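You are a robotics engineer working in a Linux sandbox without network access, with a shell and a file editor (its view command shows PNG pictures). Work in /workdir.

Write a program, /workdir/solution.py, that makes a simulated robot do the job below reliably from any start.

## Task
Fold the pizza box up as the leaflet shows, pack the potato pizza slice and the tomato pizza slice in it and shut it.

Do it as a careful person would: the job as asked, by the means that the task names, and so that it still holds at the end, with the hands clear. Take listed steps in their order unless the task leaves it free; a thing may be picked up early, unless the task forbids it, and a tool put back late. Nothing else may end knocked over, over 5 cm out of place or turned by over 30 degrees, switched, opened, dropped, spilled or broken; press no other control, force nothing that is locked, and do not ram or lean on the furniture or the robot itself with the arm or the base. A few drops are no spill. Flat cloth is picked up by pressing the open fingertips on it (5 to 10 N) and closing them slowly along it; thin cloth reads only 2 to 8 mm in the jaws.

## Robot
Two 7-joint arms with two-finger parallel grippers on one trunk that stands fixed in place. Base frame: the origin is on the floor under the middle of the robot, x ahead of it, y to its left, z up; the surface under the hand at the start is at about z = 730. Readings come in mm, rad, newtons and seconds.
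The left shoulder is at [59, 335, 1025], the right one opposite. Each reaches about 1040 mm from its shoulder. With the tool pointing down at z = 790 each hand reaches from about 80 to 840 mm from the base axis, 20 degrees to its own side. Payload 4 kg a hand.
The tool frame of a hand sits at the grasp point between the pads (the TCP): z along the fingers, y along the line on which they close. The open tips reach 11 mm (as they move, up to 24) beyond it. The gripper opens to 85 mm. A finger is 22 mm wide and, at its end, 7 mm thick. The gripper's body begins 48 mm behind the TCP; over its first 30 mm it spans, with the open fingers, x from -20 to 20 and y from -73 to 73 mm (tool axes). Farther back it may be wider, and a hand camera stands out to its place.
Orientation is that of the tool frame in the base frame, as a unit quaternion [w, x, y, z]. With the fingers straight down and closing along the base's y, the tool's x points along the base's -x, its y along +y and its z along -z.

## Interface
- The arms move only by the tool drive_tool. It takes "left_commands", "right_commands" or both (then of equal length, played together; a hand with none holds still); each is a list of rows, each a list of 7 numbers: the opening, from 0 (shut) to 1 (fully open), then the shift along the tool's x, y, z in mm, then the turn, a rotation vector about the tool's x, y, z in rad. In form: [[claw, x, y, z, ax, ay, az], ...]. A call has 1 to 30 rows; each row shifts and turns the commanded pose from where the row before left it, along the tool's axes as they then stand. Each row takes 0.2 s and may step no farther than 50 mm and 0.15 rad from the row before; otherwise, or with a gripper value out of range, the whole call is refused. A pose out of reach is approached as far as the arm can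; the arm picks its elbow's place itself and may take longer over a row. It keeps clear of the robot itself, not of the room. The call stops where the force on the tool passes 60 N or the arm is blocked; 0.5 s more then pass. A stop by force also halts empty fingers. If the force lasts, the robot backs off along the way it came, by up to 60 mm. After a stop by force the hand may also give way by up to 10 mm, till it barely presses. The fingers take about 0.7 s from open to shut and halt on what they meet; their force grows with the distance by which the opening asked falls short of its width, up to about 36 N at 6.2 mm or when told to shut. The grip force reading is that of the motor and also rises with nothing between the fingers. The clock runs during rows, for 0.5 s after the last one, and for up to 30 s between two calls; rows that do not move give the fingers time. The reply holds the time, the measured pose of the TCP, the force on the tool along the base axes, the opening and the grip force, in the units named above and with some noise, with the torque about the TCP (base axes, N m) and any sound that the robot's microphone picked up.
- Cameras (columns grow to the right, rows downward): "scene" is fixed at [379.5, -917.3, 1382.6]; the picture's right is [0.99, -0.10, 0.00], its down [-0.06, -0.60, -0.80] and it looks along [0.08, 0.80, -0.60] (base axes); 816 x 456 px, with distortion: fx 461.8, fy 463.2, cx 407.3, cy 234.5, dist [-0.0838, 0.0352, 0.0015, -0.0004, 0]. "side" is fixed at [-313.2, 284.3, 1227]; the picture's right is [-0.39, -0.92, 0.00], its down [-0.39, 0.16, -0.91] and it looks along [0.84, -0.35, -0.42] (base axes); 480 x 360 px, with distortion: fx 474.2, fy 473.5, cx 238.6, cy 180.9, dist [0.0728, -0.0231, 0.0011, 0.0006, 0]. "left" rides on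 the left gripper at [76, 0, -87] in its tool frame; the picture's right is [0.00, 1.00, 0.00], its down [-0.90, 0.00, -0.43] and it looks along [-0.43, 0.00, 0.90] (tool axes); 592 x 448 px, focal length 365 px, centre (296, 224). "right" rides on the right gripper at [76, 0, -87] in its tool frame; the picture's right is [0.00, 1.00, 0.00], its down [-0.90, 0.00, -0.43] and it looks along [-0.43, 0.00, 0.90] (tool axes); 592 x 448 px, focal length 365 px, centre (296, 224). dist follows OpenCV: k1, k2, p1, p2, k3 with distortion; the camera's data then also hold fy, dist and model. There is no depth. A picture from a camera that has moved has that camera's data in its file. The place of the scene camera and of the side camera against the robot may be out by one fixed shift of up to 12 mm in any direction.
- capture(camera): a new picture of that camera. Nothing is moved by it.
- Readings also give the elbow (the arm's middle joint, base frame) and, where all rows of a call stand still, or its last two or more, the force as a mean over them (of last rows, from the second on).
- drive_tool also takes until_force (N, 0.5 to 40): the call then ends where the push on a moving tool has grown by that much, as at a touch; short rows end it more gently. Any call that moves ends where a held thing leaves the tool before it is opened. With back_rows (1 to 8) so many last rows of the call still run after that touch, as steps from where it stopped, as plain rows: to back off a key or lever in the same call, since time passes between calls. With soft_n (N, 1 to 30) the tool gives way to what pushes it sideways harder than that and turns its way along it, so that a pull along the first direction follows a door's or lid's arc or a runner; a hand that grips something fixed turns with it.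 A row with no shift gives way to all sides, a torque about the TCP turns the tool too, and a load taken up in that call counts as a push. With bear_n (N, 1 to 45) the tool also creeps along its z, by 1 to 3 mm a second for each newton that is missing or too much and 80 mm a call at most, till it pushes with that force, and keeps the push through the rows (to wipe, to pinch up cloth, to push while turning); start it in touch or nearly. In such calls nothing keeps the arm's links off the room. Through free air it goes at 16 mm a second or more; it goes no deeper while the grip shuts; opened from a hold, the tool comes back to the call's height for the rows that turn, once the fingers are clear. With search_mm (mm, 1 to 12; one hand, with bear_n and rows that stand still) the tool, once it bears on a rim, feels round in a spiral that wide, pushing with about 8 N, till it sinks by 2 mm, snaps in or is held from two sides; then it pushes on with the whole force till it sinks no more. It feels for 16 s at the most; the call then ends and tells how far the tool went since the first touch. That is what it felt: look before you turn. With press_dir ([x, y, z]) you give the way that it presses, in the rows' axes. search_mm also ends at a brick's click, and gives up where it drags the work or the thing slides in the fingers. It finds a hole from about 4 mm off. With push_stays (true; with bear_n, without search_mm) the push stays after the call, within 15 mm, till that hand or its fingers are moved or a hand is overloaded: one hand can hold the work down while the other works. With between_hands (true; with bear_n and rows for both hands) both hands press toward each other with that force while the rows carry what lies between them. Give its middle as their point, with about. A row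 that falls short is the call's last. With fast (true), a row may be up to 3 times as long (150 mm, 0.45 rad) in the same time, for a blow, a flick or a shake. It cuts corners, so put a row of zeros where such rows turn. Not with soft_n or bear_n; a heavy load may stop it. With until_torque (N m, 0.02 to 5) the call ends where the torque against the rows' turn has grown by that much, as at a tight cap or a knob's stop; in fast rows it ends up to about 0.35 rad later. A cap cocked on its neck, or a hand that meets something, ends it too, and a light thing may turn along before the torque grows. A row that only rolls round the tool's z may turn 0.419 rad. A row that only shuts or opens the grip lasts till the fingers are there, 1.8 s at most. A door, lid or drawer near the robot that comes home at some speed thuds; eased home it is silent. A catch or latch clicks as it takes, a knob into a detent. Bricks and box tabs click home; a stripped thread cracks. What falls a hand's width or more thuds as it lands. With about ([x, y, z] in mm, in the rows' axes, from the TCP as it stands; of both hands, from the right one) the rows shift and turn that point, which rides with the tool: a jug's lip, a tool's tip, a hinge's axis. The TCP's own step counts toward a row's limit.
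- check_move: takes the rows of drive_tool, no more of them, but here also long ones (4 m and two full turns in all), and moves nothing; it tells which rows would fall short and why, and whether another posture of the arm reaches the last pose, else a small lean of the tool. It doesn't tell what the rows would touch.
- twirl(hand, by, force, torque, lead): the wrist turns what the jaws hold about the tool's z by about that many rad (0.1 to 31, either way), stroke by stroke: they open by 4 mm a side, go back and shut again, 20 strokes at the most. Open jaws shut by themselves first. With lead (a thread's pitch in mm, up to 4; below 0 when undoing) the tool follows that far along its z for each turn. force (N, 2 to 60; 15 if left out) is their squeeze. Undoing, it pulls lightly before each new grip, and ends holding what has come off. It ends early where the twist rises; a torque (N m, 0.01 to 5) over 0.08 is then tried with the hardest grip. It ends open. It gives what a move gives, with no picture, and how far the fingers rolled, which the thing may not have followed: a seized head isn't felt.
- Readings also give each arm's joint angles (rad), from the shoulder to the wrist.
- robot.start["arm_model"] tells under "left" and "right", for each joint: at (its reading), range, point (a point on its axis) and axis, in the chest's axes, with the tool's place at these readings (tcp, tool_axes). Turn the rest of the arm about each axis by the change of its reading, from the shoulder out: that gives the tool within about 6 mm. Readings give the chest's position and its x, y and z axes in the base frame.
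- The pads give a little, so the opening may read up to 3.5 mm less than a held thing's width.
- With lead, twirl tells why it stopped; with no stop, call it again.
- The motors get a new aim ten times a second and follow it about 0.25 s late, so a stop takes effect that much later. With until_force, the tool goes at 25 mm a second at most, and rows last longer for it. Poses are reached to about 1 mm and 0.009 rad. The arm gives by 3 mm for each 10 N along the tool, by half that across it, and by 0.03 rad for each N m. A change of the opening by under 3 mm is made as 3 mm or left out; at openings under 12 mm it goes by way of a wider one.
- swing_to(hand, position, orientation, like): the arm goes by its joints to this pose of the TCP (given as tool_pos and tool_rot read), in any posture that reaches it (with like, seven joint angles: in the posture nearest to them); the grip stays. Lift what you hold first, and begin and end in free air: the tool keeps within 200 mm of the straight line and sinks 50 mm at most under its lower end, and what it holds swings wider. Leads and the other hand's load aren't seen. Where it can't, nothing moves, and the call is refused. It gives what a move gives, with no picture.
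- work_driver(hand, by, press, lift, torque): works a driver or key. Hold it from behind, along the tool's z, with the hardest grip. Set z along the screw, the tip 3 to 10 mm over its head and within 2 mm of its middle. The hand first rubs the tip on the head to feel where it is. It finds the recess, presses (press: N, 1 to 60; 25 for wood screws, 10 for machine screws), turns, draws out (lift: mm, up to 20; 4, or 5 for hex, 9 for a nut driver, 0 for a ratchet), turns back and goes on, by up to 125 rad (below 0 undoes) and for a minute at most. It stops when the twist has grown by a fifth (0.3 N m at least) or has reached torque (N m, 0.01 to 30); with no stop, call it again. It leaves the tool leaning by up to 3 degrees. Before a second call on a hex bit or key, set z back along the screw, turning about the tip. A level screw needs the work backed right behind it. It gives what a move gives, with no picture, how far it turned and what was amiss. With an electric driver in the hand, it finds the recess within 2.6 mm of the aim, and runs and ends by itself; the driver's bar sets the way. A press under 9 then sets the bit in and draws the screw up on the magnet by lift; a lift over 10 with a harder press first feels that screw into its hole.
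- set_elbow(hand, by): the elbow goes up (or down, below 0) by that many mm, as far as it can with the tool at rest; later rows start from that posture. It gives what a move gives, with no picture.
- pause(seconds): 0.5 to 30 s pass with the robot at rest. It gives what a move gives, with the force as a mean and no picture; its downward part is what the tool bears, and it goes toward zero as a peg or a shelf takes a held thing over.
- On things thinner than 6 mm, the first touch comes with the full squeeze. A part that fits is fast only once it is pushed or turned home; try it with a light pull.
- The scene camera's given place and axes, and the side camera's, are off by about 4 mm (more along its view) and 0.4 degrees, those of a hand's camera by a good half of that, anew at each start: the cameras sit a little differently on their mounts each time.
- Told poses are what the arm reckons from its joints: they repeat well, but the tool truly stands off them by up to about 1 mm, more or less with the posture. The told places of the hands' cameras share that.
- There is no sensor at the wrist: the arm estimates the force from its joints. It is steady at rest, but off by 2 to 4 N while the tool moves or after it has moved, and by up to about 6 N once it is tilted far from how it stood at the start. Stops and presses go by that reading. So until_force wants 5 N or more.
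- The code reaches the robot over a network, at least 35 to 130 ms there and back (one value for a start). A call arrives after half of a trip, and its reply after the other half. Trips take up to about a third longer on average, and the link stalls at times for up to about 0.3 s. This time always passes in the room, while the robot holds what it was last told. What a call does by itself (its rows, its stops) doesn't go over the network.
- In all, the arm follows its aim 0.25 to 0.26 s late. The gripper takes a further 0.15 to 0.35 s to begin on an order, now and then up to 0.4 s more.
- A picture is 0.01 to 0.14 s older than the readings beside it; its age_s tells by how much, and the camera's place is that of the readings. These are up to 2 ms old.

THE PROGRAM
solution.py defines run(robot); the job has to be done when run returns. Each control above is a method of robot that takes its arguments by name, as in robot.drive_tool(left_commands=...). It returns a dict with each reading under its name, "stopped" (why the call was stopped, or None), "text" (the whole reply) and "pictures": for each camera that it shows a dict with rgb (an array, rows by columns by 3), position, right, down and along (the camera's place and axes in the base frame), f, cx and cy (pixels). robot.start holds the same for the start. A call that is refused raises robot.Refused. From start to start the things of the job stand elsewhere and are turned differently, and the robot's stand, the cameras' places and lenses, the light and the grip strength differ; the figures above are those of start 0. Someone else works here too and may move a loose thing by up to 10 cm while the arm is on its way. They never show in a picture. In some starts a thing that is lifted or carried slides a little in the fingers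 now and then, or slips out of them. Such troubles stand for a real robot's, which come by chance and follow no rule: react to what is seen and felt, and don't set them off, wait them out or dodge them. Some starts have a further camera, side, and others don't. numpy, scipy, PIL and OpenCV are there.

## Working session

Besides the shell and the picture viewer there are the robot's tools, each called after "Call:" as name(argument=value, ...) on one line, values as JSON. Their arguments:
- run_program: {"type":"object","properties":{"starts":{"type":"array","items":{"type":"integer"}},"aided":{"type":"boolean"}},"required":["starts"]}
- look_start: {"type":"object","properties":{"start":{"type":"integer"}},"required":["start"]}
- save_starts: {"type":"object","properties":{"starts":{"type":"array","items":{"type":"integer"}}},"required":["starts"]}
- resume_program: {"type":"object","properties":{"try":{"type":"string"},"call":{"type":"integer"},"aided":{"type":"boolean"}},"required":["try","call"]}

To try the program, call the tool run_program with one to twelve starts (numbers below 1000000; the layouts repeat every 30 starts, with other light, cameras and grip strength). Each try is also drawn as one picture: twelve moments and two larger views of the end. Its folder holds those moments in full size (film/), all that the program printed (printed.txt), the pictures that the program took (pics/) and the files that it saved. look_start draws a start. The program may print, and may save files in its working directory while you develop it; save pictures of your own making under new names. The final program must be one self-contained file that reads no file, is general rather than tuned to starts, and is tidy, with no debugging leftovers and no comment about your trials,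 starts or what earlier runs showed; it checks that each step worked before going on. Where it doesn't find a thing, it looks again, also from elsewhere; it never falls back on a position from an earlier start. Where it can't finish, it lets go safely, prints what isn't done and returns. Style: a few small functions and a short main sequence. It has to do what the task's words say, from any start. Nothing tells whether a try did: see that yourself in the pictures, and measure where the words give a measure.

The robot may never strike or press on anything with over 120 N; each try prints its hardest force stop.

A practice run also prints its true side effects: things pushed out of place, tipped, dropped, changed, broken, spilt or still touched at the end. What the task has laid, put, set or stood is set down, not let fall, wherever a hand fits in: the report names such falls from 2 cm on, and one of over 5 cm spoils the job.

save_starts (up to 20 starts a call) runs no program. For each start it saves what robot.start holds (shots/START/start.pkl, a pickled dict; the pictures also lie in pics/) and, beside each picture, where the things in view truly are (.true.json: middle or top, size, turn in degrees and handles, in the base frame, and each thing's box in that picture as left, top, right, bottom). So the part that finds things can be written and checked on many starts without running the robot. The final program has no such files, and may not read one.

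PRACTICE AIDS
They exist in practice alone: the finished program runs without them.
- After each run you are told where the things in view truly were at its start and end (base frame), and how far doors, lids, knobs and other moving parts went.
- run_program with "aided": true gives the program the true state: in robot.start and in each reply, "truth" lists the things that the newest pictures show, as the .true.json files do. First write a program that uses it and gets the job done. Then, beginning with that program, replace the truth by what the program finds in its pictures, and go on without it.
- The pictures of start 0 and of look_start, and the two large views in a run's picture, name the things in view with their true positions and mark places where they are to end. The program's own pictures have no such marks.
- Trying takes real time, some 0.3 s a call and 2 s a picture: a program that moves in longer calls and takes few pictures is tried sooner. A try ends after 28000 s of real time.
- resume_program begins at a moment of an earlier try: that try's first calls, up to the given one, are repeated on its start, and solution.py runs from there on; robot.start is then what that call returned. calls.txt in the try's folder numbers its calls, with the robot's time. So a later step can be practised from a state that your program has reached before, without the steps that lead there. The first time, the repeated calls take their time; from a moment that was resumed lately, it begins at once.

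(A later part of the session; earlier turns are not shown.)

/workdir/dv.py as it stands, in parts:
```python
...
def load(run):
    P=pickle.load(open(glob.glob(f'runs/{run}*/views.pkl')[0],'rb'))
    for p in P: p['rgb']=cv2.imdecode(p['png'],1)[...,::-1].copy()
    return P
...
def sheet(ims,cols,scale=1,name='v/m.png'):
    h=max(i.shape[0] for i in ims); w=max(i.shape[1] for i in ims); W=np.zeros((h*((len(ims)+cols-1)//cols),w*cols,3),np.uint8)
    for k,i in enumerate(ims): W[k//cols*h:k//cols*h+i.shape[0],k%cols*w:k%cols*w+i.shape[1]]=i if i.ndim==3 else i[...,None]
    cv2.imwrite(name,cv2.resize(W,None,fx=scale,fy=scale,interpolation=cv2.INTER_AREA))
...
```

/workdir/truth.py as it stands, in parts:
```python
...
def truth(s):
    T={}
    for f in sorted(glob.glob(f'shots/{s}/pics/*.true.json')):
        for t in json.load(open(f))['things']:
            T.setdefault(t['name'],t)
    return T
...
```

```bash
cd /workdir && cat src/d_steps.py src/f_main.py; cat build dev.py
```

```text
# ---------------------------------------------------------------- folding

def anchor(hands, box, hand, y, lean=30, force=26, brace=(0, 0, 0)):
    """Hold the floor down with one hand's shut fingers, leant away from the other hand.

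    brace is a shift that sets the arm against the push that is to come.
    """
    def at(up):
        return box.at(vec(0, y, up) + (vec(*brace) if up < 0 else 0), leant(hand, lean))

    hands.travel({hand: [at(90), at(13)]})
    hands.move({hand: [at(0)]}, 5)
    give = hands.lag(hand)[2]
    stiffness = np.clip(hands.force(hand)[2] / max(give, 1), 1.3, 3)
    hands.move({hand: [at(min(give - force / stiffness, -0.1))]}, 3)


def edge_finger(box, hinge, outward, azimuth):
    """Waypoints for the side of the shut fingers, by its distance out from a hinge and its height."""
    axes = upright(azimuth)
    return lambda out, up: box.at(vec(*hinge, 0) + out * outward + up * Z, axes, 0, -11 * outward @ axes)


def pry(hands, hand, finger, length, force, angles):
    """Press the fingers on a flat panel's edge with this force and lift the edge by friction."""
    outward = finger(1, 0)[0] - finger(0, 0)[0]
    idle = hands.force(hand)
    preload = 0.6 * force
    hands.move({hand: [finger(length + 8, -1.5)] * 3 + [finger(length - preload, -1.5)]}, 4.5)
    hands.move({hand: [finger(length - preload, 2.5)]}, 2.5)
    preload += np.clip(GIVE * (force - (hands.force(hand) - idle) @ outward), -2, 0.25 * force)
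    hands.move({hand: [finger(*((length - preload * min(1, 1.5 - angle / 60)) * cs(angle) + (0, 1)))
                       for angle in angles]}, 12)


def lift_wall(hands, hand, finger, length):
    """Give a short flat panel a first bend, so that its edge stays off the table."""
    hands.travel({hand: [finger(length + 10, 80), finger(length + 10, 4)]})
    pry(hands, hand, finger, length, 17, (3, 3, *range(6, 34, 3), 38, 44, 50, 54))
    hands.travel({hand: [finger(length - 4, 28), finger(length + 14, 22)]}, 15)


def push_over(hands, hand, finger, length, top):
    """Push a bent panel over with a finger; it springs back to a good half of top."""
    def arc(angles, radius, drop):
        return [finger(*(radius * cs(angle) - (0, drop))) for angle in angles]

    hands.travel({hand: [finger(length + 14, 22)]})
    hands.move({hand: [finger(length + 12, 1), finger(length + 1, 1)]
                + arc((16, 24, 32, 42, 55), length - 5, 5)
                + arc((70, 85, 100, 115, 130, 142) + (top,) * 4, length - 10, 2)}, 15)
    hands.travel({hand: arc((130, 100, 75), length - 6, 0)
                  + [finger(30, 45), finger(30, 100)]}, 25)


def raise_side(hands, box, sx):
    """Pry a side up in line with the anchoring hand, then push it over beside that hand."""
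    hand = L if sx > 0 else R
    azimuths = (180,) if hand == L else (180, 270, 0)
    in_line, beside = (edge_finger(box, (sx * 86.5, y * END[hand]), sx * X, azimuths[-1])
                       for y in (-25, 25))
    anchor(hands, box, OTHER[hand], -25 * END[hand], 35, 32, 3.5 * sx * X)
    hands.travel({hand: [box.at((sx * 140, 25 * END[hand], 150), upright(azimuth))
                         for azimuth in azimuths]})
    if box["side", sx] < 9:
        lift_wall(hands, hand, in_line, 50)
    push_over(hands, hand, beside, 50, 148)


def fold_ears(hands, box, hand):
    """Sweep ears round with a finger, then squeeze each against its side to set the crease."""
    sy = END[hand]
    anchor(hands, box, OTHER[hand], -30 * sy)
    for sx in (sx for sx in (1, -1) if box["ear", sx, sy] < 55):
        def at(out, along, width=0, up=23):
            return box.at((sx * (86.5 + out), sy * (88.3 + along), up),
                          upright(90 * sy, 10 * sy, -sx * max(out, 0) / 4), width)

        hands.travel({hand: [at(40, 38, 0, 85), at(40, 38)]})
        hands.move({hand: [at(10, 40), at(-8, 38), at(-22, 30), at(-20, 24, 25), at(-10, 18, 50),
                           at(-7, 12, 60), at(-7, -28, 60), at(-7, -28, 60)]
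                    + [at(-7, -28, 16)] * 10}, 12)
        hands.travel({hand: [at(-7, -28, 60)] * 4 + [at(-7, -5, 60, 35), at(-7, 10, 60, 80)]}, 20)


def crease_inner_wall(hands, box):
    """Bend the inner wall up, which gives the fingers a hold on the front wall."""
    def on_top(up, along=0):
        return box.at((0, -146 + along, up), leant(R, 42), 0, (11, 0, 0))

    finger = edge_finger(box, (0, -148), -Y, 270)
    hands.travel({L: [finger(90, 170)]})
    if box["inner"] < 9:
        hands.travel({R: [on_top(110, 40), on_top(70), on_top(8)]})
        hands.move({R: [on_top(-1), on_top(-11, -3)]}, 4.5)
        lift_wall(hands, L, finger, 47.8)
        hands.travel({R: [on_top(20, 10), on_top(90, 40)]})
    anchor(hands, box, R, 35)
    push_over(hands, L, finger, 47.8, 153)


def front_finger(box, point, width, lean):
    """The left hand's outer fingertip at a point given outward and up from the front crease."""
    return box.at((0, -91.5 - point[0], point[1]), upright(0, -lean), width, (0, width / 2, 0))


def behind_front(angle, radius=43):
    return vec(0, CARD / 2) + radius * cs(angle) + CARD / 2 * cs(angle - 90)


def raise_front_wall(hands, box):
    """Wedge a finger under the front wall and bring the wall upright between the open jaws."""
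    def at(point, width, lean):
        return front_finger(box, point, width, lean)

    hands.travel({L: [box.at((0, -170, 170), upright(azimuth)) for azimuth in (180, 90)]
                  + [at((95, 110), 60, 10), at((95, 35), 60, 35)]})
    anchor(hands, box, R, 35)
    if box["front"] < 15:
        hands.travel({L: [at((80, 20), 60, 40), at((66, 6), 60, 40)]}, 25)
        hands.move({L: [at(54 * cs(6), 60, 40)]}, 5)
        hands.move({L: [at(54 * cs(angle), 61, 40) for angle in (12, 18, 25, 32, 40, 50, 60, 68)]
                    + [at(56 * cs(angle), 65, 40) for angle in (50, 35)]}, 15)
    hands.move({L: [at((68, 25), 70, 40), at((56, 12), 70, 40)]
                + [at(behind_front(angle), width, lean) for angle, width, lean in (
                    (20, 70, 42), (32, 70, 46), (45, 68, 50), (55, 66, 52), (68, 65, 53),
                    (82, 65, 53), (84, 42, 53), (84, 42, 53), (84, 42, 53), (84, 42, 53))]}, 15)


def roll_inner_wall(hands, box):
    """Roll the inner wall down over the ears, while the right hand holds the sides upright."""
    def jaws(front, outer_radius, inner, inner_radius):
        outer = behind_front(front + 4, outer_radius)
        gap = outer - (behind_front(inner, inner_radius) + 56.5 * cs(front))
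        return front_finger(box, outer, np.hypot(*gap), np.degrees(np.arctan2(-gap[1], gap[0])))

    def on_ears(width, up):
        return box.at((0, 90, up), leant(R), width)

    hands.move({L: [jaws(80, 43, 160, 37)] + [jaws(80, 43, 176, 37)] * 3}, 15)
    hands.move({R: [box.at((0, 36, 11), leant(R, 30))]}, 4)
    hands.travel({R: [box.at((0, 45, 70), leant(R, 20))] + [on_ears(85, 80)] * 3 + [on_ears(85, 68)]})
    hands.move({R: [on_ears(*stage) for stage in (
        (85, 60), (82, 56), (76, 52), (70, 48), (66, 44), (66, 38), (66, 32))]})
    hands.move({L: [jaws(80, 43, angle, 37) for angle in (180, 180, 192, 192)]
                + [jaws(82, 40, 202, 36)] * 2 + [jaws(82, 37, 214, 35)] * 2
                + [front_finger(box, point, width, 0) for point, width in (
                    ((5, 32), 26), ((4, 28), 20), ((2, 24), 12), ((2, 24), 12))]}, 15)


def seat_tabs(hands, box):
    """Squeeze the double wall together and press on its top until the tabs click home."""
    def astride(inward, up, width, lean=15):
        return box.at((0, -91.5 + inward, up), upright(0, 0, lean), width)

    def on_top(up, along=-87):
        return box.at((-50, along, up), upright(90, 10, -30))

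    hands.move({L: [astride(6, 30, 20, 0)] * 3 + [astride(8, 22, 20, 5), astride(8, 14, 20)]}, 5)
    hands.move({L: [astride(4, 14, 0)] * 7 + [astride(4, 14, 18)] * 4 + [astride(4, 9, 18)] * 2
                + [astride(3.5, 9, 0)] * 7})
    hands.travel({R: [box.at((0, 90, 80), leant(R), 66), on_top(90, 20), on_top(85), on_top(68)]}, 25)
    hands.move({L: [astride(3.5, 9, 9)] * 5})
    hands.heard = ""
    for up in (54, 48, 44, 40, 36):
        hands.move({R: [on_top(up)]}, 2)
        if hands.heard.count("click") >= 2:
            break
    hands.move({L: [astride(3.5, 9, 40)] * 5})
    hands.travel({R: [on_top(90), box.at((-20, 60, 150), leant(R, 10))]}, 20)
    hands.travel({L: [astride(3.5, 100, 40, 5)]})
    return hands.heard.count("click") >= 2


def on_lid(back, lid, along, off=0.0):
    """A point along the lid from its crease and off its inner face, as (y, z) of the box."""
    return (vec(91.5, CARD / 2) + 50.5 * cs(back) + along * cs(back + lid)
            + off * cs(back + lid + 90))


def raise_back_wall(hands, box):
    """Pry the lid up, take it by its flap and swing the back wall up against the ears."""
    def under(point, width):
        return box.at((0, 142 + point[0], point[1]), upright(180, 50), width, (0, width / 2, 0))

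    def swung(angle, width=0, radius=238):
        return box.at((0, *(vec(91.5, CARD / 2) + radius * cs(angle))),
                      upright(180, np.clip(84 - angle, -16, 45)), width, (0, width / 2, 0))

    finger = edge_finger(box, (0, 142), Y, 90)
    hands.travel({R: [finger(225, 200)]})
    anchor(hands, box, L, 25, 33)
    if box["back"] + box["lid"] < 7:
        hands.travel({R: [finger(225, 4)]})
        pry(hands, R, finger, 215, 7.5, (0.5, 1, 2, 4, *range(7, 46, 3)))
        hands.travel({R: [finger(*(213 * cs(35))), finger(*(222 * cs(25))), finger(240, 90)]}, 25)
    hands.travel({R: [box.at((0, 380, 130), upright(135, 25), 85), under((250, 60), 85),
                      under((225, 10), 85)]}, 25)
    hands.move({R: [under((195, 10), 85)] + [under(193 * cs(angle), 85) for angle in (10, 18, 26, 32)]
                + [under(193 * cs(32), width) for width in (70, 56, 42, 28, 14) + (0,) * 6]}, 25)
    if hands.width(R) > 1:
        hands.move({R: [swung(angle) for angle in (30, *range(40, 101, 10), 106) + (110,) * 12]}, 20)
        hands.move({R: [swung(100), swung(98, 40), swung(95, 80)]
                    + [swung(angle, 80) for angle in (95, 85, 75, 65, 55)]}, 30)
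    hands.travel({R: [swung(55, 80, 310)]}, 30)


def fold_wing(hands, box, sx):
    """Pinch a wing from the lid's free end and twist it far over."""
    along, normal = (vec(0, *cs(box["back"] + box["lid"] + angle)) for angle in (0, 90))
    crease = vec(sx * 82, *on_lid(box["back"], box["lid"], 134))

    def at(angle, width, away=0):
        radial = cs(angle) @ [sx * X, normal]
        wrist = cs(22) @ [along, radial]
        return box.at(crease + 31 * radial + away * wrist, pointing(-wrist, radial), width)

    way_in = [at(75, 80, 90), at(30, 80, 48), at(0, 80, 38)]
    hands.travel({R: [box.at((0, 250, 330), upright(azimuth), 80) for azimuth in (180, 270)] + way_in})
    anchor(hands, box, L, 0, 33, 18)
    hands.move({R: [at(0, 80)] + [at(0, 0)] * 7}, 25)
    if hands.width(R) > 1:
        hands.move({R: [at(angle, 0) for angle in np.linspace(0, 146, 21)] + [at(146, 0)] * 15})
        hands.move({R: [at(angle, 0) for angle in np.linspace(146, 88, 9)] + [at(88, 30)] * 4})
        hands.travel({R: [at(88, 30, 110)]})
    else:
        hands.travel({R: [at(0, 80)] * 4 + way_in[::-1]})


def fold_flap(hands, box):
    """Pinch the flap and twist it over, the lid giving way so that the wrist stays in reach."""
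    def at(angle, width, radius=14, give=0.0):
        back, lid = box["back"] - 18 * give, box["lid"] - 6 * give
        point = on_lid(back, lid, 173) + radius * cs(back + lid + angle)
        return box.at((0, *point), upright(180, 90 - back - lid - angle), width)

    hands.travel({R: [box.at((0, 260, 330), upright(135), 70), at(0, 70, 80)]})
    anchor(hands, box, L, 0, 33, 18)
    hands.move({R: [at(0, 70)] + [at(0, 0)] * 7}, 25)
    hands.move({R: [at(110 * part, 0, give=part) for part in np.linspace(0, 1, 13)]
                + [at(110, 0, give=1)] * 10})
    hands.move({R: [at(angle, 0, give=0.3) for angle in (95, 80, 60)] + [at(60, 40, give=0.3)] * 4})
    hands.travel({R: [at(60, 40, 100, 0.3)]})


def shut_lid(hands, box):
    """The right hand brings the lid down and backs the box; the left tucks the flap in."""
    def pusher(point, lean, width=0):
        return box.at((0, *point), upright(180, lean), width, (0, -max(width / 2, 6.5), 0))

    def straddle(lid):
        point = on_lid(90, lid, 60, -CARD / 2)
        gap = vec(93.5, 29) - point
        return pusher(point, np.degrees(np.arctan2(-gap[1], gap[0])), np.hypot(*gap))

    def rake(*point):
        return box.at((0, *point), leant(L, 25), 40, (-11, 0, 0))

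    def on_flap(lid, flap, radius):
        heading = 90 + lid + flap
        return rake(*(on_lid(90, lid, 173) + radius * cs(heading) + CARD / 2 * cs(heading - 90)))

    start = box["back"], box["lid"], 160
    hands.travel({L: [rake(-105, 110), rake(-105, 42)],
                  R: [box.at((0, 310, 300), upright(135)), pusher((320, 190), 25),
                      pusher(on_lid(*start, -30), 35)]})
    hands.move({L: [rake(-93.5, 42)], R: [pusher(on_lid(*start, -8), 35)]}, 15)
    stages = (45, 20, 160), (60, 24, 150), (75, 28, 130), (85, 35, 100), (88, 48, 75), (90, 60, 60)
    hands.move({R: [pusher(on_lid(*stage, -CARD / 2), 35) for stage in stages]}, 10)
    point = on_lid(*stages[-1], -CARD / 2)
    hands.move({R: [pusher(point, 25, width) for width in (0, 20, 40, 60, 80)]
                + [pusher(point, 35, 80), pusher(point, 44, 80), straddle(60)]})
    hands.move({R: [straddle(66)]}, 5)
    hands.travel({L: [rake(-125, 45), rake(-125, 105)]})
    hands.move({L: [on_flap(66, flap, 30) for flap in (55, 70, 85, 100)]}, 6)
    for lid, radius in (70, 30), (74, 29), (77, 27), (79, 24):
        hands.move({L: [on_flap(lid, 100, radius)], R: [straddle(lid)]}, 15)
    hands.travel({L: [rake(-100, 66), rake(-100, 115)]}, 10)
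    hands.move({R: [straddle(84)]}, 3)
    hands.travel({L: [rake(-55, 115), rake(-55, 80)]})
    hands.move({L: [rake(-55, 55)]}, 3)
    hands.travel({R: [pusher((32, 75), 25, 80), pusher((50, 150), 25, 80)]}, 15)
    hands.travel({L: [rake(-55, 66), rake(-55, 130)]}, 12)


# ---------------------------------------------------------------- the job

def back_off(hands):
    """Loosen any pinch and lift both hands straight up."""
    for hand in END:
        position, axes, width = hands.aim[hand]
        if 1 < hands.width(hand) < 30:
            width = hands.width(hand) + 20
        above = vec(*position[:2], max(position[2] + 60, TABLE + 190))
        try:
            hands.travel({hand: [(position, axes, width)] * 3 + [(above, axes, width)]}, 20)
        except Blocked:
            pass


def ensure(hands, box, what, action, done, guesses):
    """Repeat a step until a look at the box shows that it has worked."""
    for _ in range(4):
        if done(box):
            break
        try:
            action(hands, box)
        except Blocked:
            back_off(hands)
        box = inspect(hands, box, guesses)
    if not done(box):
        raise Trouble(what)
    return box


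def angles(name, *values):
    return [{name: value} for value in values]


def fold_tray(hands, box):
    for sx in (1, -1):
        box = ensure(hands, box, "a side is not up", partial(raise_side, sx=sx),
                     lambda box: box["side", sx] > 60, angles(("side", sx), 73, 50, 30, 15, 0))
    for hand in (R, L):
        near, far = (("ear", sx, END[hand]) for sx in (1, -1))
        box = ensure(hands, box, "an ear is not folded in", partial(fold_ears, hand=hand),
                     lambda box: min(box[near], box[far]) >= 55,
                     [{near: a, far: b} for a in (86, 40, 0) for b in (86, 40, 0)])
    box = ensure(hands, box, "the inner wall is not creased", crease_inner_wall,
                 lambda box: box["inner"] > 60, angles("inner", 76, 50, 30, 14, 0))
    locked = {"front": 90, "top": 85, "inner": 95, ("side", 1): 89, ("side", -1): 89}
    return ensure(hands, box, "the front wall is not locked", fold_front,
                  lambda box: box["front"] > 80,
                  [locked] + [{"front": a, "top": b} for a in (8, 30, 52) for b in (0, 30)])


def fold_front(hands, box):
    raise_front_wall(hands, box)
    roll_inner_wall(hands, box)
    seat_tabs(hands, box)


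def fold_lid(hands, box):
    box = ensure(hands, box, "the back wall is not raised", raise_back_wall,
                 lambda box: box["back"] > 25,
                 [{"back": a, "lid": b, "flap": 0} for a, b in ((38, 16), (22, 16), (5, 12), (0, 0))])
    for sx in (-1, 1):
        box = ensure(hands, box, "a wing of the lid is not folded", partial(fold_wing, sx=sx),
                     lambda box: box["wing", sx] > 68, angles(("wing", sx), 80, 60, 30, 0))
    return ensure(hands, box, "the lid's flap is not folded", fold_flap,
                  lambda box: box["flap"] > 42,
                  [{"flap": a, "back": b, "lid": 15} for a in (59, 30, -5) for b in (27, 38)])


def run(robot):
    hands = Hands(robot)
    try:
        box, free = survey(hands, Box(0, 0, 0))
        box = calibrate(hands, make_room(hands, box, free, TRAY_STAGE))
        box = fold_tray(hands, box)
        box = fold_lid(hands, make_room(hands, box, free, LID_STAGE))
    except Trouble as trouble:
        back_off(hands)
        print("Not done:", trouble)
#!/bin/bash
cd /workdir; cat src/a_base.py src/b_vision.py src/c_motion.py src/c2_look.py src/d_steps.py $(ls src/e_*.py 2>/dev/null) src/f_main.py > core.py
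if [ "$1" = final ]; then cp core.py solution.py; else cat core.py dev.py $1 > solution.py; fi
python3 -c "import ast;ast.parse(open('solution.py').read())"; python3 -m pyflakes core.py 2>/dev/null; wc -l core.py


# ================================================================ dev wrapper
import pickle as _pk, sys as _sys, time as _tm, glob as _gl, traceback as _tb
_LOG=open('log.txt','w'); _T={}; _ANG={}; _S={'box':None,'pics':[],'t0':_tm.time(),'saved':{},'free':None}
def _say(*a): print(*a,file=_LOG,flush=True)
_SH={'left side':('side',-1),'right side':('side',1),'left front ear':('ear',-1,-1),'right front ear':('ear',1,-1),'left back ear':('ear',-1,1),'right back ear':('ear',1,1),'front wall':'front','wall top':'top','inner wall':'inner','back wall':'back','lid':'lid','left lid wing':('wing',-1),'right lid wing':('wing',1),'lid flap':'flap'}
def _nm(k): return k if isinstance(k,str) else k[0][0]+''.join('+' if v>0 else '-' for v in k[1:])
def _upd(r):
    for t in r.get('truth') or []: _T[t['name']]=t
def _tbox():
    if 'pizza box' not in _T: return None
    t=_T['pizza box']; return Box(*t['centre'][:2],t['yaw']%360).changed({v:_T['pizza box '+k]['now'] for k,v in _SH.items() if 'pizza box '+k in _T})
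_f=lambda v: ','.join(f'{x:.0f}' for x in v)
def _state():
    t=_tbox(); b=_S['box']
    if t is None or b is None: return ''
    o=_f(b.frame()[1].T[:2]@(t.frame()[0]-b.frame()[0]))+f",{wrap(t['yaw']-b['yaw']):.0f}"+(f" tilt{_T['pizza box']['tilt']}" if _T['pizza box']['tilt'] else '')
    for k in _SH.values():
        if abs(t[k]-_ANG.get(k,0))>1.9: o+=f" {_nm(k)}={t[k]:.0f}"; _ANG[k]=t[k]
    return o
class _Robot:
    def __init__(s,r): s._r=r; s.start=r.start; s.Refused=r.Refused; _upd(r.start); s.n=0
    def __getattr__(s,name):
        def call(**kw):
            r=getattr(s._r,name)(**kw); _upd(r); s.n+=1
            extra=[l for l in r['text'].split('\n') if not l.startswith(('clock','left_','right_','chest','left joints','right joints','stops so far'))]
            if name=='capture':
                P=r['pictures'][kw['camera']]; H=_S['hands']; h=kw['camera']
                _S['pics'].append(dict({k:v for k,v in P.items() if k!='rgb'},png=cv2.imencode('.png',P['rgb'][...,::-1])[1],hand=h,width=H.width(h) if h in END else 0,mount=H.mount[h].copy() if h in END else None,truth=dict(_T),box=_S['box'].state if _S['box'] else None,clock=H.reading['clock'],by=_sys._getframe(2).f_code.co_name,tool=H.pose(h) if h in END else None))
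            elif extra: _say('   !',*[e.split('; the commanded')[0].replace('out of reach, approached as far as the arm can','OOR').replace('(1 is at the shoulder)','') for e in extra])
            return r
        return call
_move=Hands.move
def _logged(s,paths,step=40.0,**kw):
    fr=_sys._getframe(1)
    if fr.f_code.co_name=='travel': fr=fr.f_back
    try: return _move(s,paths,step,**kw)
    finally:
        b=_S['box'] or Box(0,0,0); c,B=b.frame(); o=f"[{s.reading['clock']:.0f}] {fr.f_code.co_name[:9]}:{fr.f_lineno-fr.f_code.co_firstlineno}"
        for h in paths:
            p,A=s.pose(h); o+=f" {h[0].upper()}({_f(B.T@(p+A[:,2]*tip_reach(s.width(h))-c))})"
            e=B.T@s.lag(h)
            if np.linalg.norm(e)>2.2: o+=f" e({_f(e)}) F({_f(B.T@vec(*s.reading[h+'_contact_force']))})"
            if s.width(h)>0.5: o+=f" w{s.width(h):.1f}"
            if abs(s.reading[h+'_joint angles'][6])>2.9: o+=f" J7 {s.reading[h+'_joint angles'][6]:.2f}"
        _say(o,'|',_state())
Hands.move=_logged
_init=Hands.__init__
def _init2(s,robot): _init(s,robot); _S['hands']=s
Hands.__init__=_init2
_fit=fit_box
def fit_box(*a,**k):
    r=_fit(*a,**k); _S['support']=r[1]; return r
def _wrap(name):
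    f=globals()[name]
    def g(*a,**k):
        r=f(*a,**k); b=r[0] if isinstance(r,tuple) else r; _S['box']=b; t=_tbox(); H=_S['hands']
        if name=='survey': _S['free']=r[1]
        _say(f"== {name} call {H.robot.n} pic {len(_S['pics'])} real {_tm.time()-_S['t0']:.0f} at {_f(b.place())} sup {_S['support']} err {_state()} ::",*[f"{_nm(q)}={b[q]:.0f}"+(f"/{t[q]:.0f}" if t else '') for q in PANELS if abs(b[q])>3 or (t and abs(t[q])>3)])
        _S['saved'][H.reading['clock'],H.robot.n]=dict(key=_key(H.reading),box=b.state,mount={h:m.copy() for h,m in H.mount.items()},free=_S['free'],opening={h:H.aim[h][2] for h in END})
        _pk.dump(_S['saved'],open('state.pkl','wb'))
        return r
    globals()[name]=g
def _key(r): return vec(r['clock']/4,*r['left_tool_pos'],*r['right_tool_pos'])
for _n in ('survey','inspect','calibrate'): _wrap(_n)
_run=run
def run(robot):
    robot=_Robot(robot)
    try:
        if robot.start['clock']>0.01:
            k=_key(robot.start)
            for f in sorted(_gl.glob('/workdir/runs/*/state.pkl'))[::-1]:
                d=min(_pk.load(open(f,'rb')).values(),key=lambda d:np.abs(d['key']-k).max() if isinstance(d,dict) else 1e9)
                if isinstance(d,dict) and np.abs(d['key']-k).max()<1.5: break
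            else: raise SystemExit('NO STATE')
            H=Hands(robot); H.mount=d['mount']; b=Box(0,0,0).changed(d['box']); _S['box']=b; _S['free']=d['free']; _say('resumed',f)
            for h in END: H.aim[h]=(*H.aim[h][:2],d['opening'][h])
            resume(H,b,d['free'])
        else: _run(robot)
    except Exception: _say(_tb.format_exc()); raise
    finally:
        _pk.dump(_S['pics'],open('views.pkl','wb'))
        if _tbox(): _say('END',' '.join(f"{_nm(k)}={_tbox()[k]:.0f}" for k in _SH.values()))
```

```bash
cd /workdir && ls . runs | head -150; cat dv.py t4.py t5.py t6.py rep.py lg
```

```text
.:
build
core.py
dev.py
dry.py
dv.py
ik.py
layouts.py
lg
lib0.py
lib1.py
main0.py
main1.py
mont.py
pics
reach_main.py
rect.py
rep.py
runs
shots
solution.py
src
start0
steps1.py
steps1_v39.py
t.py
t1.py
t2.py
t3.py
t4.py
t5.py
t6.py
truth.py
tv.py
v
x1.py
x2.py

runs:
003_start0
004_start8
005_start8
006_start8
007_start8
008_start8
009_start8
010_start8
011_start8
012_start8
013_start8
014_start8
015_start8
016_start8
017_start8
018_start8
019_start8
020_start8
021_start8
022_start8
023_start8
024_start8
025_start8
026_start8
027_start8
028_start8
029_start8
030_start8
031_start8
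032_start8
033_start8
034_start8
035_start8
036_start8
037_start8
038_start8
039_start8
040_start12
040_start14
040_start16
040_start5
041_start0
041_start17
041_start3
041_start6
042_start11
042_start12
042_start14
043_start11
043_start3
044_start11
044_start12
044_start20
044_start3
045_start11
046_start11
047_start11
047_start20
047_start25
047_start3
import pickle,glob,sys
from core import *
np.set_printoptions(suppress=True,precision=1,linewidth=200)
SH={'left side':('side',-1),'right side':('side',1),'left front ear':('ear',-1,-1),'right front ear':('ear',1,-1),'left back ear':('ear',-1,1),'right back ear':('ear',1,1),'front wall':'front','wall top':'top','inner wall':'inner','back wall':'back','lid':'lid','left lid wing':('wing',-1),'right lid wing':('wing',1),'lid flap':'flap'}
def load(run):
    P=pickle.load(open(glob.glob(f'runs/{run}*/views.pkl')[0],'rb'))
    for p in P: p['rgb']=cv2.imdecode(p['png'],1)[...,::-1].copy()
    return P
def view(p,mount=None): return View(p,p['mount'].copy() if mount is None else mount,p['width'])
def tbox(p):
    T=p['truth']; t=T['pizza box']; return Box(*t['centre'][:2],t['yaw']%360).changed({v:T['pizza box '+k]['now'] for k,v in SH.items() if 'pizza box '+k in T})
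def draw(p,box=None,reach=3,v=None):
    v=v or view(p); im=p['rgb'][...,::-1].copy()
    if box is not None:
        for o in box.outlines().values(): cv2.polylines(im,[np.round(v.project(o)*8).astype(np.int32)],True,(255,0,0),1,cv2.LINE_AA,3)
        for q in v.find_edges(box,reach)[2]: cv2.circle(im,tuple(np.round(q).astype(int).tolist()),2,(0,0,255),-1)
    return im
def sheet(ims,cols,scale=1,name='v/m.png'):
    h=max(i.shape[0] for i in ims); w=max(i.shape[1] for i in ims); W=np.zeros((h*((len(ims)+cols-1)//cols),w*cols,3),np.uint8)
    for k,i in enumerate(ims): W[k//cols*h:k//cols*h+i.shape[0],k%cols*w:k%cols*w+i.shape[1]]=i if i.ndim==3 else i[...,None]
    cv2.imwrite(name,cv2.resize(W,None,fx=scale,fy=scale,interpolation=cv2.INTER_AREA))
if __name__=='__main__':
    P=load(sys.argv[1]); ims=[]
    for a in sys.argv[3:]:
        p=P[int(a)]; im=draw(p,tbox(p) if 'pizza box' in p['truth'] else None); cv2.putText(im,a,(4,20),0,.7,(0,255,255),2); ims.append(im)
    c=int(sys.argv[2]); sheet(ims,c,min(1,1500/592/c))
from dv import *
from truth import truth
def shots():
    for s in range(30):
        S=pickle.load(open(f'shots/{s}/start.pkl','rb')); T=truth(s)
        for h in END: yield s,h,S['pictures'][h],T,S[h+'_grip_width']
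def grid(t,z,a=90,b=50,step=1.):
    u,v=np.mgrid[-b:b+.1:step,-a:a+.1:step]; R=turn(Z,t['yaw'])
    return vec(*t['centre'][:2],z)+np.dstack([u,v,0*u])@R.T
if __name__=='__main__':
    ims=[]
    for s,h,P,T,w in shots():
        v=View(P,np.zeros(8),w); t=T['potato pizza slice']; px=v.project(grid(t,766))
        if sample(v.clear.astype(np.float32),px).mean()>.9:
            row=[sample(P['rgb'],v.project(grid(T[n],766)))[...,::-1] for n in ('potato pizza slice','tomato pizza slice')]
            im=np.hstack(row).copy(); cv2.putText(im,str(s),(2,12),0,.4,(255,255,255)); ims.append(im)
    print(len(ims),T['potato pizza slice']); sheet(ims,4)
from t4 import *
def sets():
    for s,h,P,T,w in shots(): yield f's{s}',View(P,np.zeros(8),w),P,T
    for r in ('047_start11','047_start3','047_start20','047_start25','044_start12','042_start14'):
        A=load(r)
        for p in A[:8]: yield r,View(p,np.zeros(8),0),p,A[7]['truth']
    for n in ('board',):
        d=pickle.load(open(f'runs/039_start8/{n}.pkl','rb')); P=d if 'rgb' in d else d[0] if isinstance(d,(list,tuple)) else d['pic']
        yield n,View(P,np.zeros(8),72),P,truth(8)
if __name__=='__main__':
  seen=set()
  for tag,v,P,T in sets():
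    if 'potato pizza slice' not in T or tag in seen: continue
    px=v.project(grid(T['potato pizza slice'],765,52,19,2)); 
    if sample(v.clear.astype(np.float32),px).mean()<.98: continue
    seen.add(tag); o=tag.ljust(12)
    def st(px,q=(10,50,90)):
        r=sample(v.red,px)*.335; b=sample(v.blue,px); g=sample(P['rgb'][...,1].astype(np.float32),px)
        return 'r'+'/'.join(f'{x*100:.0f}' for x in np.percentile(r,q))+' b'+'/'.join(f'{x*100:.0f}' for x in np.percentile(b,q))+f' g{np.median(g):.0f} c{sample(v.contrast,px).mean():.2f}'
    m=dict(T['small serving board']); o+=' POT '+st(px)+' | BRD '+st(v.project(grid(m,742,50,6,2)),(50,))
    px=v.project(grid(T['tomato pizza slice'],764,52,19,2))
    if sample(v.clear.astype(np.float32),px).mean()>.98: o+=' | TOM '+st(px,(10,70))
    px=v.project(grid(T['pizza box'],732,60,60,4))
    if sample(v.clear.astype(np.float32),px).mean()>.98: o+=' | CRD '+st(px,(50,))
    print(o)
from t4 import *
ims=[]
for n,w in (('board',72),('c37',46),('d37',72),('c-37',46),('d-37',72)):
    d=pickle.load(open(f'runs/039_start8/{n}.pkl','rb'))
    if n=='board': print(type(d), d.keys() if isinstance(d,dict) else len(d))
    P=d if 'rgb' in d else [x for x in d.values() if isinstance(x,dict) and 'rgb' in x][0]
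    v=View(P,np.zeros(8),w); rgb=cv2.GaussianBlur(P['rgb'].astype(np.float32),(0,0),.8)+1
    tom=v.red>2.1; yel=(v.red>.3)&(v.red<1.3)&(v.blue<-.17); 
    sat=(rgb[...,1]>235)&(rgb[...,0]>245)
    m=np.dstack([sat*200,yel*200,tom*255]).astype(np.uint8); m[v.table>0]=(60,60,60)
    ims+=[P['rgb'][...,::-1],m]
sheet(ims,4,0.66)
class F:
    def __init__(s,n): s.p=f'/workdir/src/{n}.py'; s.s=open(s.p).read()
    def __call__(s,a,b):
        assert s.s.count(a)==1,(s.s.count(a),a); s.s=s.s.replace(a,b); open(s.p,'w').write(s.s)
    def fn(s,name,text):
        "replace a top-level function"
        import re
        m=re.search(rf'^def {name}\(.*?(?=^\n\n\S|\Z)',s.s,re.S|re.M); assert m,name
        s.s=s.s[:m.start()]+text.strip('\n')+'\n'+s.s[m.end():]; open(s.p,'w').write(s.s)
#!/bin/bash
d=$(ls -dt /workdir/runs/${1:-}* | head -1); cut -c1-${2:-200} $d/log.txt | grep -v '  snap' | sed 's/ |  box=/ |/; s/out of reach, approached as far as the arm can/OOR/; s/(1 is at the shoulder)//'
```

View /workdir/start0/pics/000_scene.png

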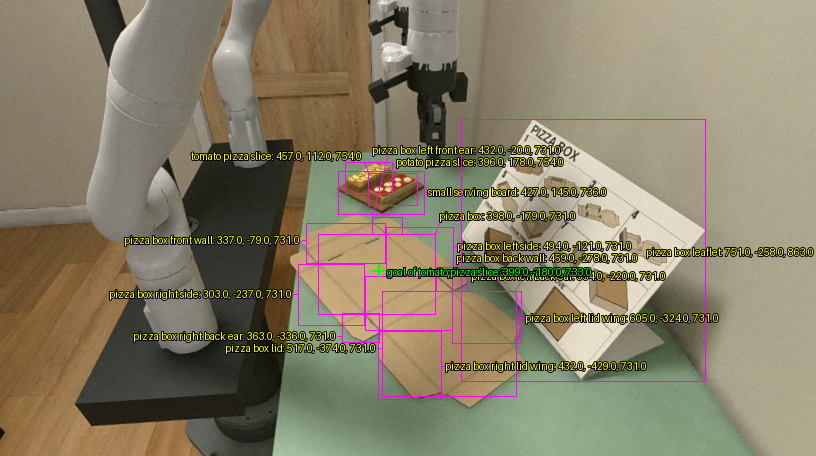

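```bash
cd /workdir && grep -n "^def " steps1.py; sed -n '/def pack/,/^def shut/p' steps1.py | head -80; cat truth.py; python3 - <<'E'
from truth import truth
import numpy as np
for s in range(30):
    T=truth(s); o=f'{s:2d}'
    for n in ('pizza box','small serving board','potato pizza slice','tomato pizza slice','pizza box leaflet'):
        if n in T: t=T[n]; o+=f" | {n[:3]} {t['centre'][0]:.0f},{t['centre'][1]:.0f},{t['centre'][2]:.0f} y{t['yaw']:.0f}"
        else: o+=f' | {n[:3]} -'
    print(o)
print(truth(0)['pizza box leaflet'],truth(0)['potato pizza slice'],[k for k in truth(0)])
E
```

```text
2:def lean(h,deg,ly=0): return ori(90*OWN[h],-OWN[h]*deg,ly)
3:def ready(b):
6:def side(b,sx,y=30):
22:def hold(b,h,y=30):
25:def ear(b,h,sx,shut=16):
37:def curl(b):
57:def roll(b):
79:def lidframe(bw,ld):
81:def lid_up(b):
106:def wing(b,sx,bw,ld,ln=22,top=146):
116:def flap(b,bw,ld,top=110):
123:def pack(b,name,x,grip=46.5):
137:def shut(b):
def pack(b,name,x,grip=46.5):
    t=b.T[name]; c=A(t['centre']); R=rot(Z,t['yaw']+90)@ori(0)
    if R[:,0]@b.cmd[L][1][:,0]<0: R=rot(Z,180)@R
    G=lambda z,w: (A(c[0],c[1],730+z+ext(w)),R,w/85)
    if b.last['left_grip_width']>60:
        b.go(L,[G(110,72),G(19,72)]); b.go(L,[G(19,grip)]*4)
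    else: b.go(L,[G(60,grip)]*3)
    say(b.last['left_gripper_force'])
    Rb=ori(-90)
    if (b.B@Rb)[:,0]@R[:,0]<0: Rb=ori(90)
    P=lambda z,w: b.W((x,0,z),Rb,w)
    b.go(L,[G(110,grip),P(110,grip),P(30,grip)],tag='carry'); b.snap('left','c%d'%x)
    b.go(L,[P(9.5,grip)],8,tag='down')
    b.go(L,[P(9.5,58)]*3+[P(110,58),P(110,72)],tag='up'); b.snap('left','d%d'%x); say(b.T[name])
def shut(b):
import json,glob,pickle,numpy as np
def truth(s):
    T={}
    for f in sorted(glob.glob(f'shots/{s}/pics/*.true.json')):
        for t in json.load(open(f))['things']:
            T.setdefault(t['name'],t)
    return T
if __name__=='__main__':
    names=set()
    for s in range(30):
        T=truth(s); names|=set(T)
        d=pickle.load(open(f'shots/{s}/start.pkl','rb'))
        def f(n):
            t=T.get(n)
            return f"{t['centre'][0]:.0f},{t['centre'][1]:.0f},{t['centre'][2]:.0f} y{t['yaw']:.0f} {t['size']}" if t else None
        print(s,'box',f('pizza box'),'| pot',f('potato pizza slice'),'| tom',f('tomato pizza slice'),'| leaf',f('pizza box leaflet'), '| board', f('small serving board'), d['left_tool_pos'],d['right_tool_pos'],d['chest position'])
    print(names)
    # box frame
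    for s in (0,1,5):
        T=truth(s); b=T['pizza box']; c=np.array(b['centre']); a=np.radians(b['yaw'])
        R=np.array([[np.cos(a),np.sin(a),0],[-np.sin(a),np.cos(a),0],[0,0,1]])
        print(s)
        for n,t in T.items():
            if 'pivot' in t: print(' ',n,'c',(R@(np.array(t['centre'])-c)).round(0),'piv',(R@(np.array(t['pivot'])-c)).round(0),'ax',(R@t['axis']).round(1),t['shut_open'],[(R@(np.array(h)-c)).round(0) for h in t.get('handles',[])])
 0 | piz 398,-179,731 y-149 | sma 427,145,736 y-47 | pot 396,178,754 y-45 | tom 457,112,754 y-50 | piz 751,-258,863 y-73
 1 | piz 366,-233,731 y175 | sma 452,161,736 y-79 | pot 443,205,754 y-77 | tom 461,117,754 y-82 | piz 732,-266,863 y-82
 2 | piz 411,-180,731 y-156 | sma 439,198,736 y59 | pot 416,159,754 y61 | tom 462,236,754 y56 | piz 758,-177,863 y-75
 3 | piz 418,-243,731 y-167 | sma 476,154,736 y96 | pot 481,109,754 y98 | tom 471,198,754 y93 | piz -
 4 | piz 474,-157,731 y-165 | sma 372,160,736 y-67 | pot 354,201,754 y-65 | tom 390,119,754 y-70 | piz 749,-226,863 y-79
 5 | piz 438,-254,731 y144 | sma 582,52,736 y-58 | pot 558,90,754 y-56 | tom 606,14,754 y-61 | piz -
 6 | piz 377,-134,731 y169 | sma 388,189,736 y45 | pot 356,158,754 y47 | tom 420,221,754 y42 | piz 698,-151,863 y-83
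 7 | piz 433,-268,731 y-163 | sma - | pot 592,60,754 y85 | tom 603,149,754 y80 | piz 783,-298,863 y-78
 8 | piz 477,-117,731 y177 | sma 483,217,736 y-19 | pot 441,232,754 y-17 | tom 526,202,754 y-22 | piz -
 9 | piz 538,-248,731 y144 | sma 562,164,736 y-126 | pot 588,201,754 y-124 | tom 535,128,754 y-129 | piz -
10 | piz 380,-301,731 y164 | sma 453,44,736 y139 | pot 487,15,754 y141 | tom 419,74,754 y136 | piz 702,-332,863 y-104
11 | piz 505,9,731 y139 | sma 613,289,736 y161 | pot 655,275,754 y163 | tom 570,303,754 y158 | piz -
12 | piz 425,-170,731 y174 | sma 439,135,736 y97 | pot 445,90,754 y99 | tom 433,179,754 y94 | piz 696,-245,863 y-82
13 | piz 381,-224,731 y169 | sma 324,219,736 y167 | pot 368,209,754 y169 | tom 280,229,754 y164 | piz 726,-170,863 y-96
14 | piz 449,-344,731 y168 | sma 476,57,736 y49 | pot 447,23,754 y51 | tom 506,91,754 y46 | piz -
15 | piz 393,-208,731 y176 | sma 351,162,736 y-129 | pot 379,197,754 y-127 | tom 323,127,754 y-132 | piz 701,-255,863 y-75
16 | piz 359,-224,731 y-157 | sma 554,177,736 y166 | pot 598,166,754 y168 | tom 511,188,754 y163 | piz 727,-257,863 y-98
17 | piz 422,-81,731 y165 | sma 432,293,736 y-160 | pot 474,309,754 y-158 | tom 390,278,754 y-163 | piz 703,-110,863 y-86
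18 | piz 440,-203,731 y153 | sma 472,148,736 y-120 | pot 494,187,754 y-118 | tom 449,109,754 y-123 | piz 742,-214,863 y-111
19 | piz 390,-150,731 y172 | sma 459,169,736 y110 | pot 475,126,754 y112 | tom 444,211,754 y107 | piz 658,-316,863 y-84
20 | piz 463,-88,731 y-167 | sma 620,272,736 y-148 | pot 658,297,754 y-146 | tom 582,248,754 y-151 | piz -
21 | piz 520,-71,731 y154 | sma 596,251,736 y-164 | pot 639,263,754 y-162 | tom 553,238,754 y-167 | piz -
22 | piz 500,-177,731 y171 | sma 607,126,736 y-170 | pot 652,134,754 y-168 | tom 563,118,754 y-173 | piz -
23 | piz 390,-239,731 y168 | sma 453,84,736 y-137 | pot 486,115,754 y-135 | tom 420,54,754 y-140 | piz 714,-202,863 y-97
24 | piz 539,-120,731 y-178 | sma 473,237,736 y-5 | pot 428,242,754 y-3 | tom 518,233,754 y-8 | piz -
25 | piz 415,-196,731 y170 | sma 375,207,736 y100 | pot 382,163,754 y102 | tom 367,252,754 y97 | piz 701,-183,863 y-91
26 | piz 391,-158,731 y-180 | sma 343,153,736 y-25 | pot 302,172,754 y-23 | tom 384,134,754 y-28 | piz 689,-131,863 y-101
27 | piz 451,-241,731 y160 | sma 422,104,736 y-31 | pot 384,127,754 y-29 | tom 461,81,754 y-34 | piz -
28 | piz 377,-30,731 y-159 | sma 429,289,736 y-166 | pot 472,300,754 y-164 | tom 385,278,754 y-169 | piz 729,-149,863 y-102
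29 | piz 442,-124,731 y149 | sma 559,164,736 y47 | pot 528,131,754 y49 | tom 590,197,754 y44 | piz 745,-238,863 y-85
{'name': 'pizza box leaflet', 'centre': [751.0, -258.0, 863.0], 'size': [420.0, 193.0, 265.0], 'yaw': -73.0, 'tilt': 0, 'foot_top_z': [730.0, 995.0], 'box': [0, 209, 115, 396]} {'name': 'potato pizza slice', 'centre': [396.0, 178.0, 754.0], 'size': [52.0, 130.0, 24.0], 'yaw': -45.0, 'tilt': 0, 'foot_top_z': [742.0, 766.0], 'box': [237, 0, 352, 79]} ['pizza box', 'potato pizza slice', 'pizza box inside', 'tomato pizza slice', 'pizza box left back ear', 'pizza box back wall', 'small serving board', 'pizza box left side', 'pizza box leaflet', 'pizza box left lid wing', 'pizza box lid', 'pizza box right back ear', 'pizza box right side', 'pizza box left front ear', 'pizza box front wall', 'pizza box right lid wing']
```

```bash
cd /workdir && cat > t6.py <<'E'
from t4 import *
def close():
    for n,w in (('board',72),('c37',46),('d37',72),('c-37',46),('d-37',72)):
        d=pickle.load(open(f'runs/039_start8/{n}.pkl','rb'))
        P=d if 'rgb' in d else [x for x in d.values() if isinstance(x,dict) and 'rgb' in x][0]
        yield n,P,w
if __name__=='__main__':
    ims=[P['rgb'][...,::-1] for n,P,w in close()]
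    A=load('047_start3'); ims.append(A[2]['rgb'][...,::-1])
    sheet(ims,3,0.85)
E
python3 t6.py; python3 t4.py; cp v/m.png v/m2.png; python3 t6.py
```

```text
12 {'name': 'potato pizza slice', 'centre': [528.0, 131.0, 754.0], 'size': [52.0, 130.0, 24.0], 'yaw': 49.0, 'tilt': 0, 'foot_top_z': [742.0, 766.0], 'box': [159, 95, 285, 233]}
```

View /workdir/v/m.png

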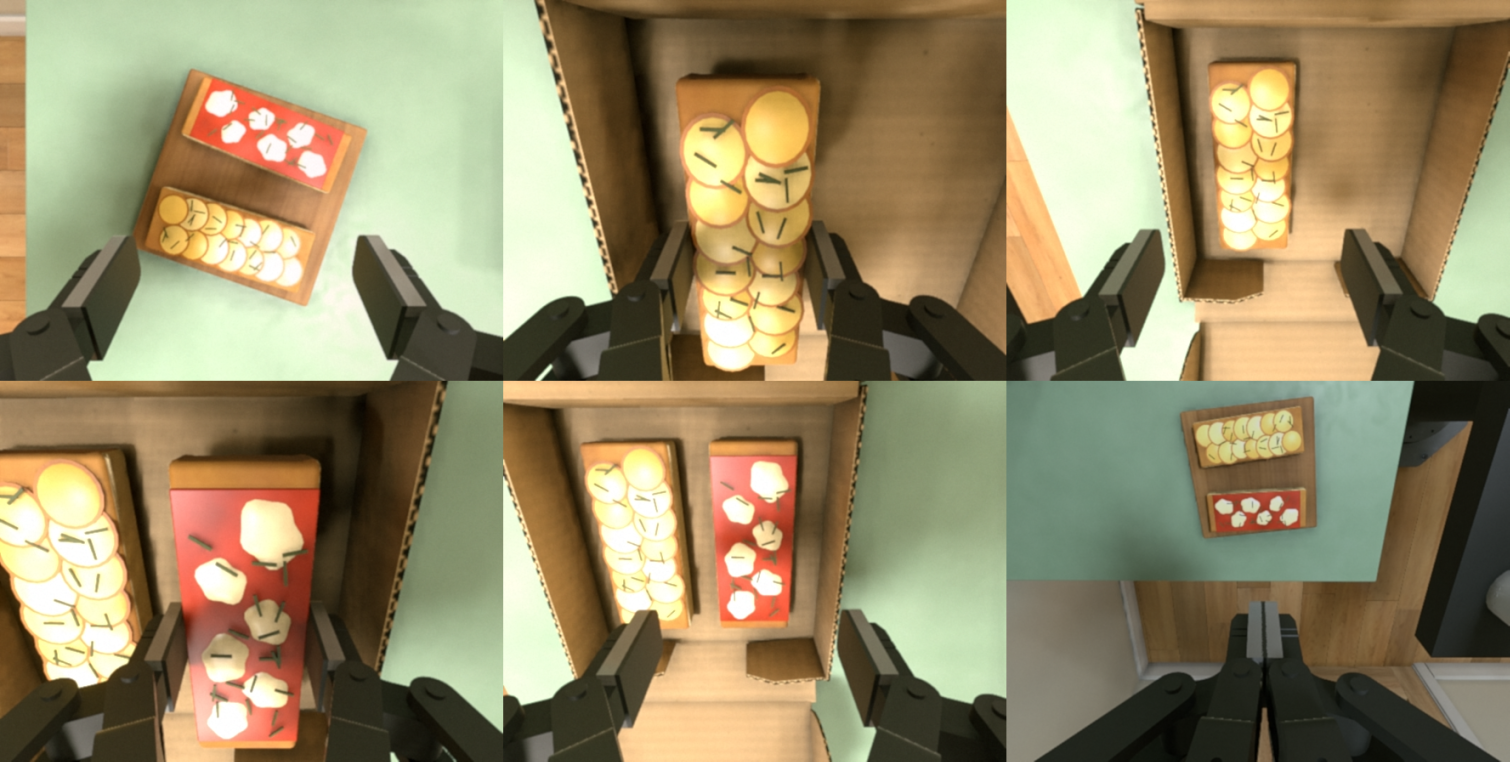

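View /workdir/v/m2.png

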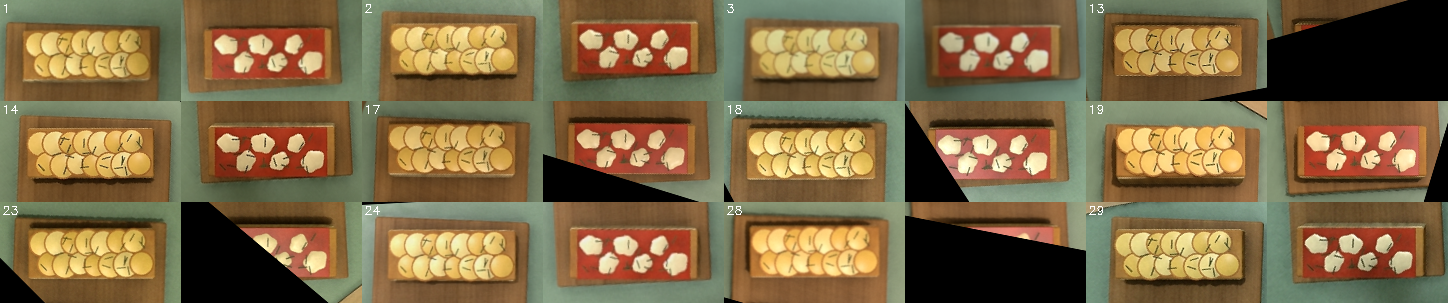

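```bash
cd /workdir && python3 t5.py; python3 - <<'E'
from dv import *
import glob
for r in ('047_start11','047_start3','047_start20','047_start25','044_start12','042_start14','040_start5'):
    A=load(r); T=A[-1]['truth']
    print(r,len(A),T.get('pizza box leaflet',{}).get('centre'),T.get('pizza box leaflet',{}).get('yaw'),T['potato pizza slice']['centre'],T['tomato pizza slice']['centre'])
E
```

```text
s1           POT r29/35/43 b-63/-44/-25 g174 c0.86 | BRD r49 b-39 g77 c0.39 | TOM r24/106 b-39/-7 g85 c0.84
s2           POT r28/34/39 b-53/-38/-23 g189 c0.83 | BRD r49 b-38 g76 c0.52 | TOM r25/111 b-45/-7 g92 c0.88
s3           POT r25/33/38 b-50/-37/-23 g184 c0.83 | BRD r49 b-35 g75 c0.29 | TOM r24/106 b-37/-8 g103 c0.84
s8           POT r29/34/42 b-58/-39/-22 g168 c0.74 | BRD r50 b-37 g73 c0.32 | TOM r25/110 b-47/-7 g93 c0.80
s13          POT r29/34/42 b-56/-40/-24 g166 c0.78 | BRD r49 b-36 g68 c0.42
s14          POT r26/33/42 b-54/-36/-20 g185 c0.79 | BRD r50 b-42 g73 c0.55 | TOM r24/119 b-52/-8 g57 c0.82
s17          POT r29/35/43 b-59/-41/-24 g167 c0.82 | BRD r49 b-38 g72 c0.50 | TOM r24/91 b-19/-4 g83 c0.70
s18          POT r27/34/42 b-57/-39/-23 g198 c0.81 | BRD r48 b-30 g86 c0.47 | TOM r21/80 b-12/-0 g122 c0.73
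s19          POT r25/32/42 b-53/-38/-22 g199 c0.75 | BRD r48 b-33 g85 c0.35 | TOM r22/92 b-26/-5 g95 c0.72
s23          POT r28/34/42 b-58/-39/-22 g186 c0.78 | BRD r48 b-33 g80 c0.43
s24          POT r19/30/39 b-49/-31/-17 g202 c0.83 | BRD r47 b-30 g87 c0.39 | TOM r20/105 b-32/-7 g95 c0.84
s28          POT r20/31/38 b-51/-32/-18 g197 c0.79 | BRD r46 b-26 g93 c0.28
s29          POT r28/34/42 b-54/-40/-25 g196 c0.80 | BRD r50 b-41 g76 c0.63
047_start11  POT r31/37/42 b-69/-53/-34 g132 c0.89 | BRD r55 b-63 g44 c0.76 | TOM r26/106 b-49/-11 g104 c0.92
047_start3   POT r21/30/37 b-45/-33/-20 g194 c0.84 | BRD r48 b-30 g82 c0.30 | TOM r21/99 b-27/-6 g116 c0.82
047_start20  POT r32/37/43 b-73/-56/-37 g130 c0.90 | BRD r55 b-64 g46 c0.69 | TOM r26/110 b-48/-12 g88 c0.87
047_start25  POT r14/24/34 b-43/-26/-11 g216 c0.85 | BRD r47 b-32 g91 c0.43 | TOM r15/101 b-38/-4 g125 c0.89
044_start12  POT r15/20/30 b-35/-23/-7 g238 c0.81 | BRD r46 b-27 g109 c0.35 | TOM r15/88 b-23/3 g135 c0.77
042_start14  POT r22/31/40 b-46/-33/-19 g201 c0.85 | BRD r48 b-36 g82 c0.59 | TOM r22/106 b-34/-6 g70 c0.84
047_start11 66 [858.0, -57.0, 863.0] -92.0 [655.0, 275.0, 754.0] [570.0, 303.0, 754.0]
047_start3 48 [834.0, -166.0, 863.0] -85.0 [481.0, 109.0, 754.0] [471.0, 198.0, 754.0]
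047_start20 22 None None [658.0, 297.0, 754.0] [582.0, 248.0, 754.0]
047_start25 60 [701.0, -183.0, 863.0] -91.0 [382.0, 163.0, 754.0] [367.0, 252.0, 754.0]
044_start12 54 [701.0, -244.0, 863.0] -82.0 [445.0, 90.0, 754.0] [433.0, 179.0, 754.0]
042_start14 38 [725.0, -362.0, 863.0] -101.0 [447.0, 23.0, 754.0] [506.0, 91.0, 754.0]Traceback (most recent call last):
  File "<stdin>", line 4, in <module>
  File "/workdir/dv.py", line 7, in load
    for p in P: p['rgb']=cv2.imdecode(p['png'],1)[...,::-1].copy()
                                      ~^^^^^^^
KeyError: 'png'
```

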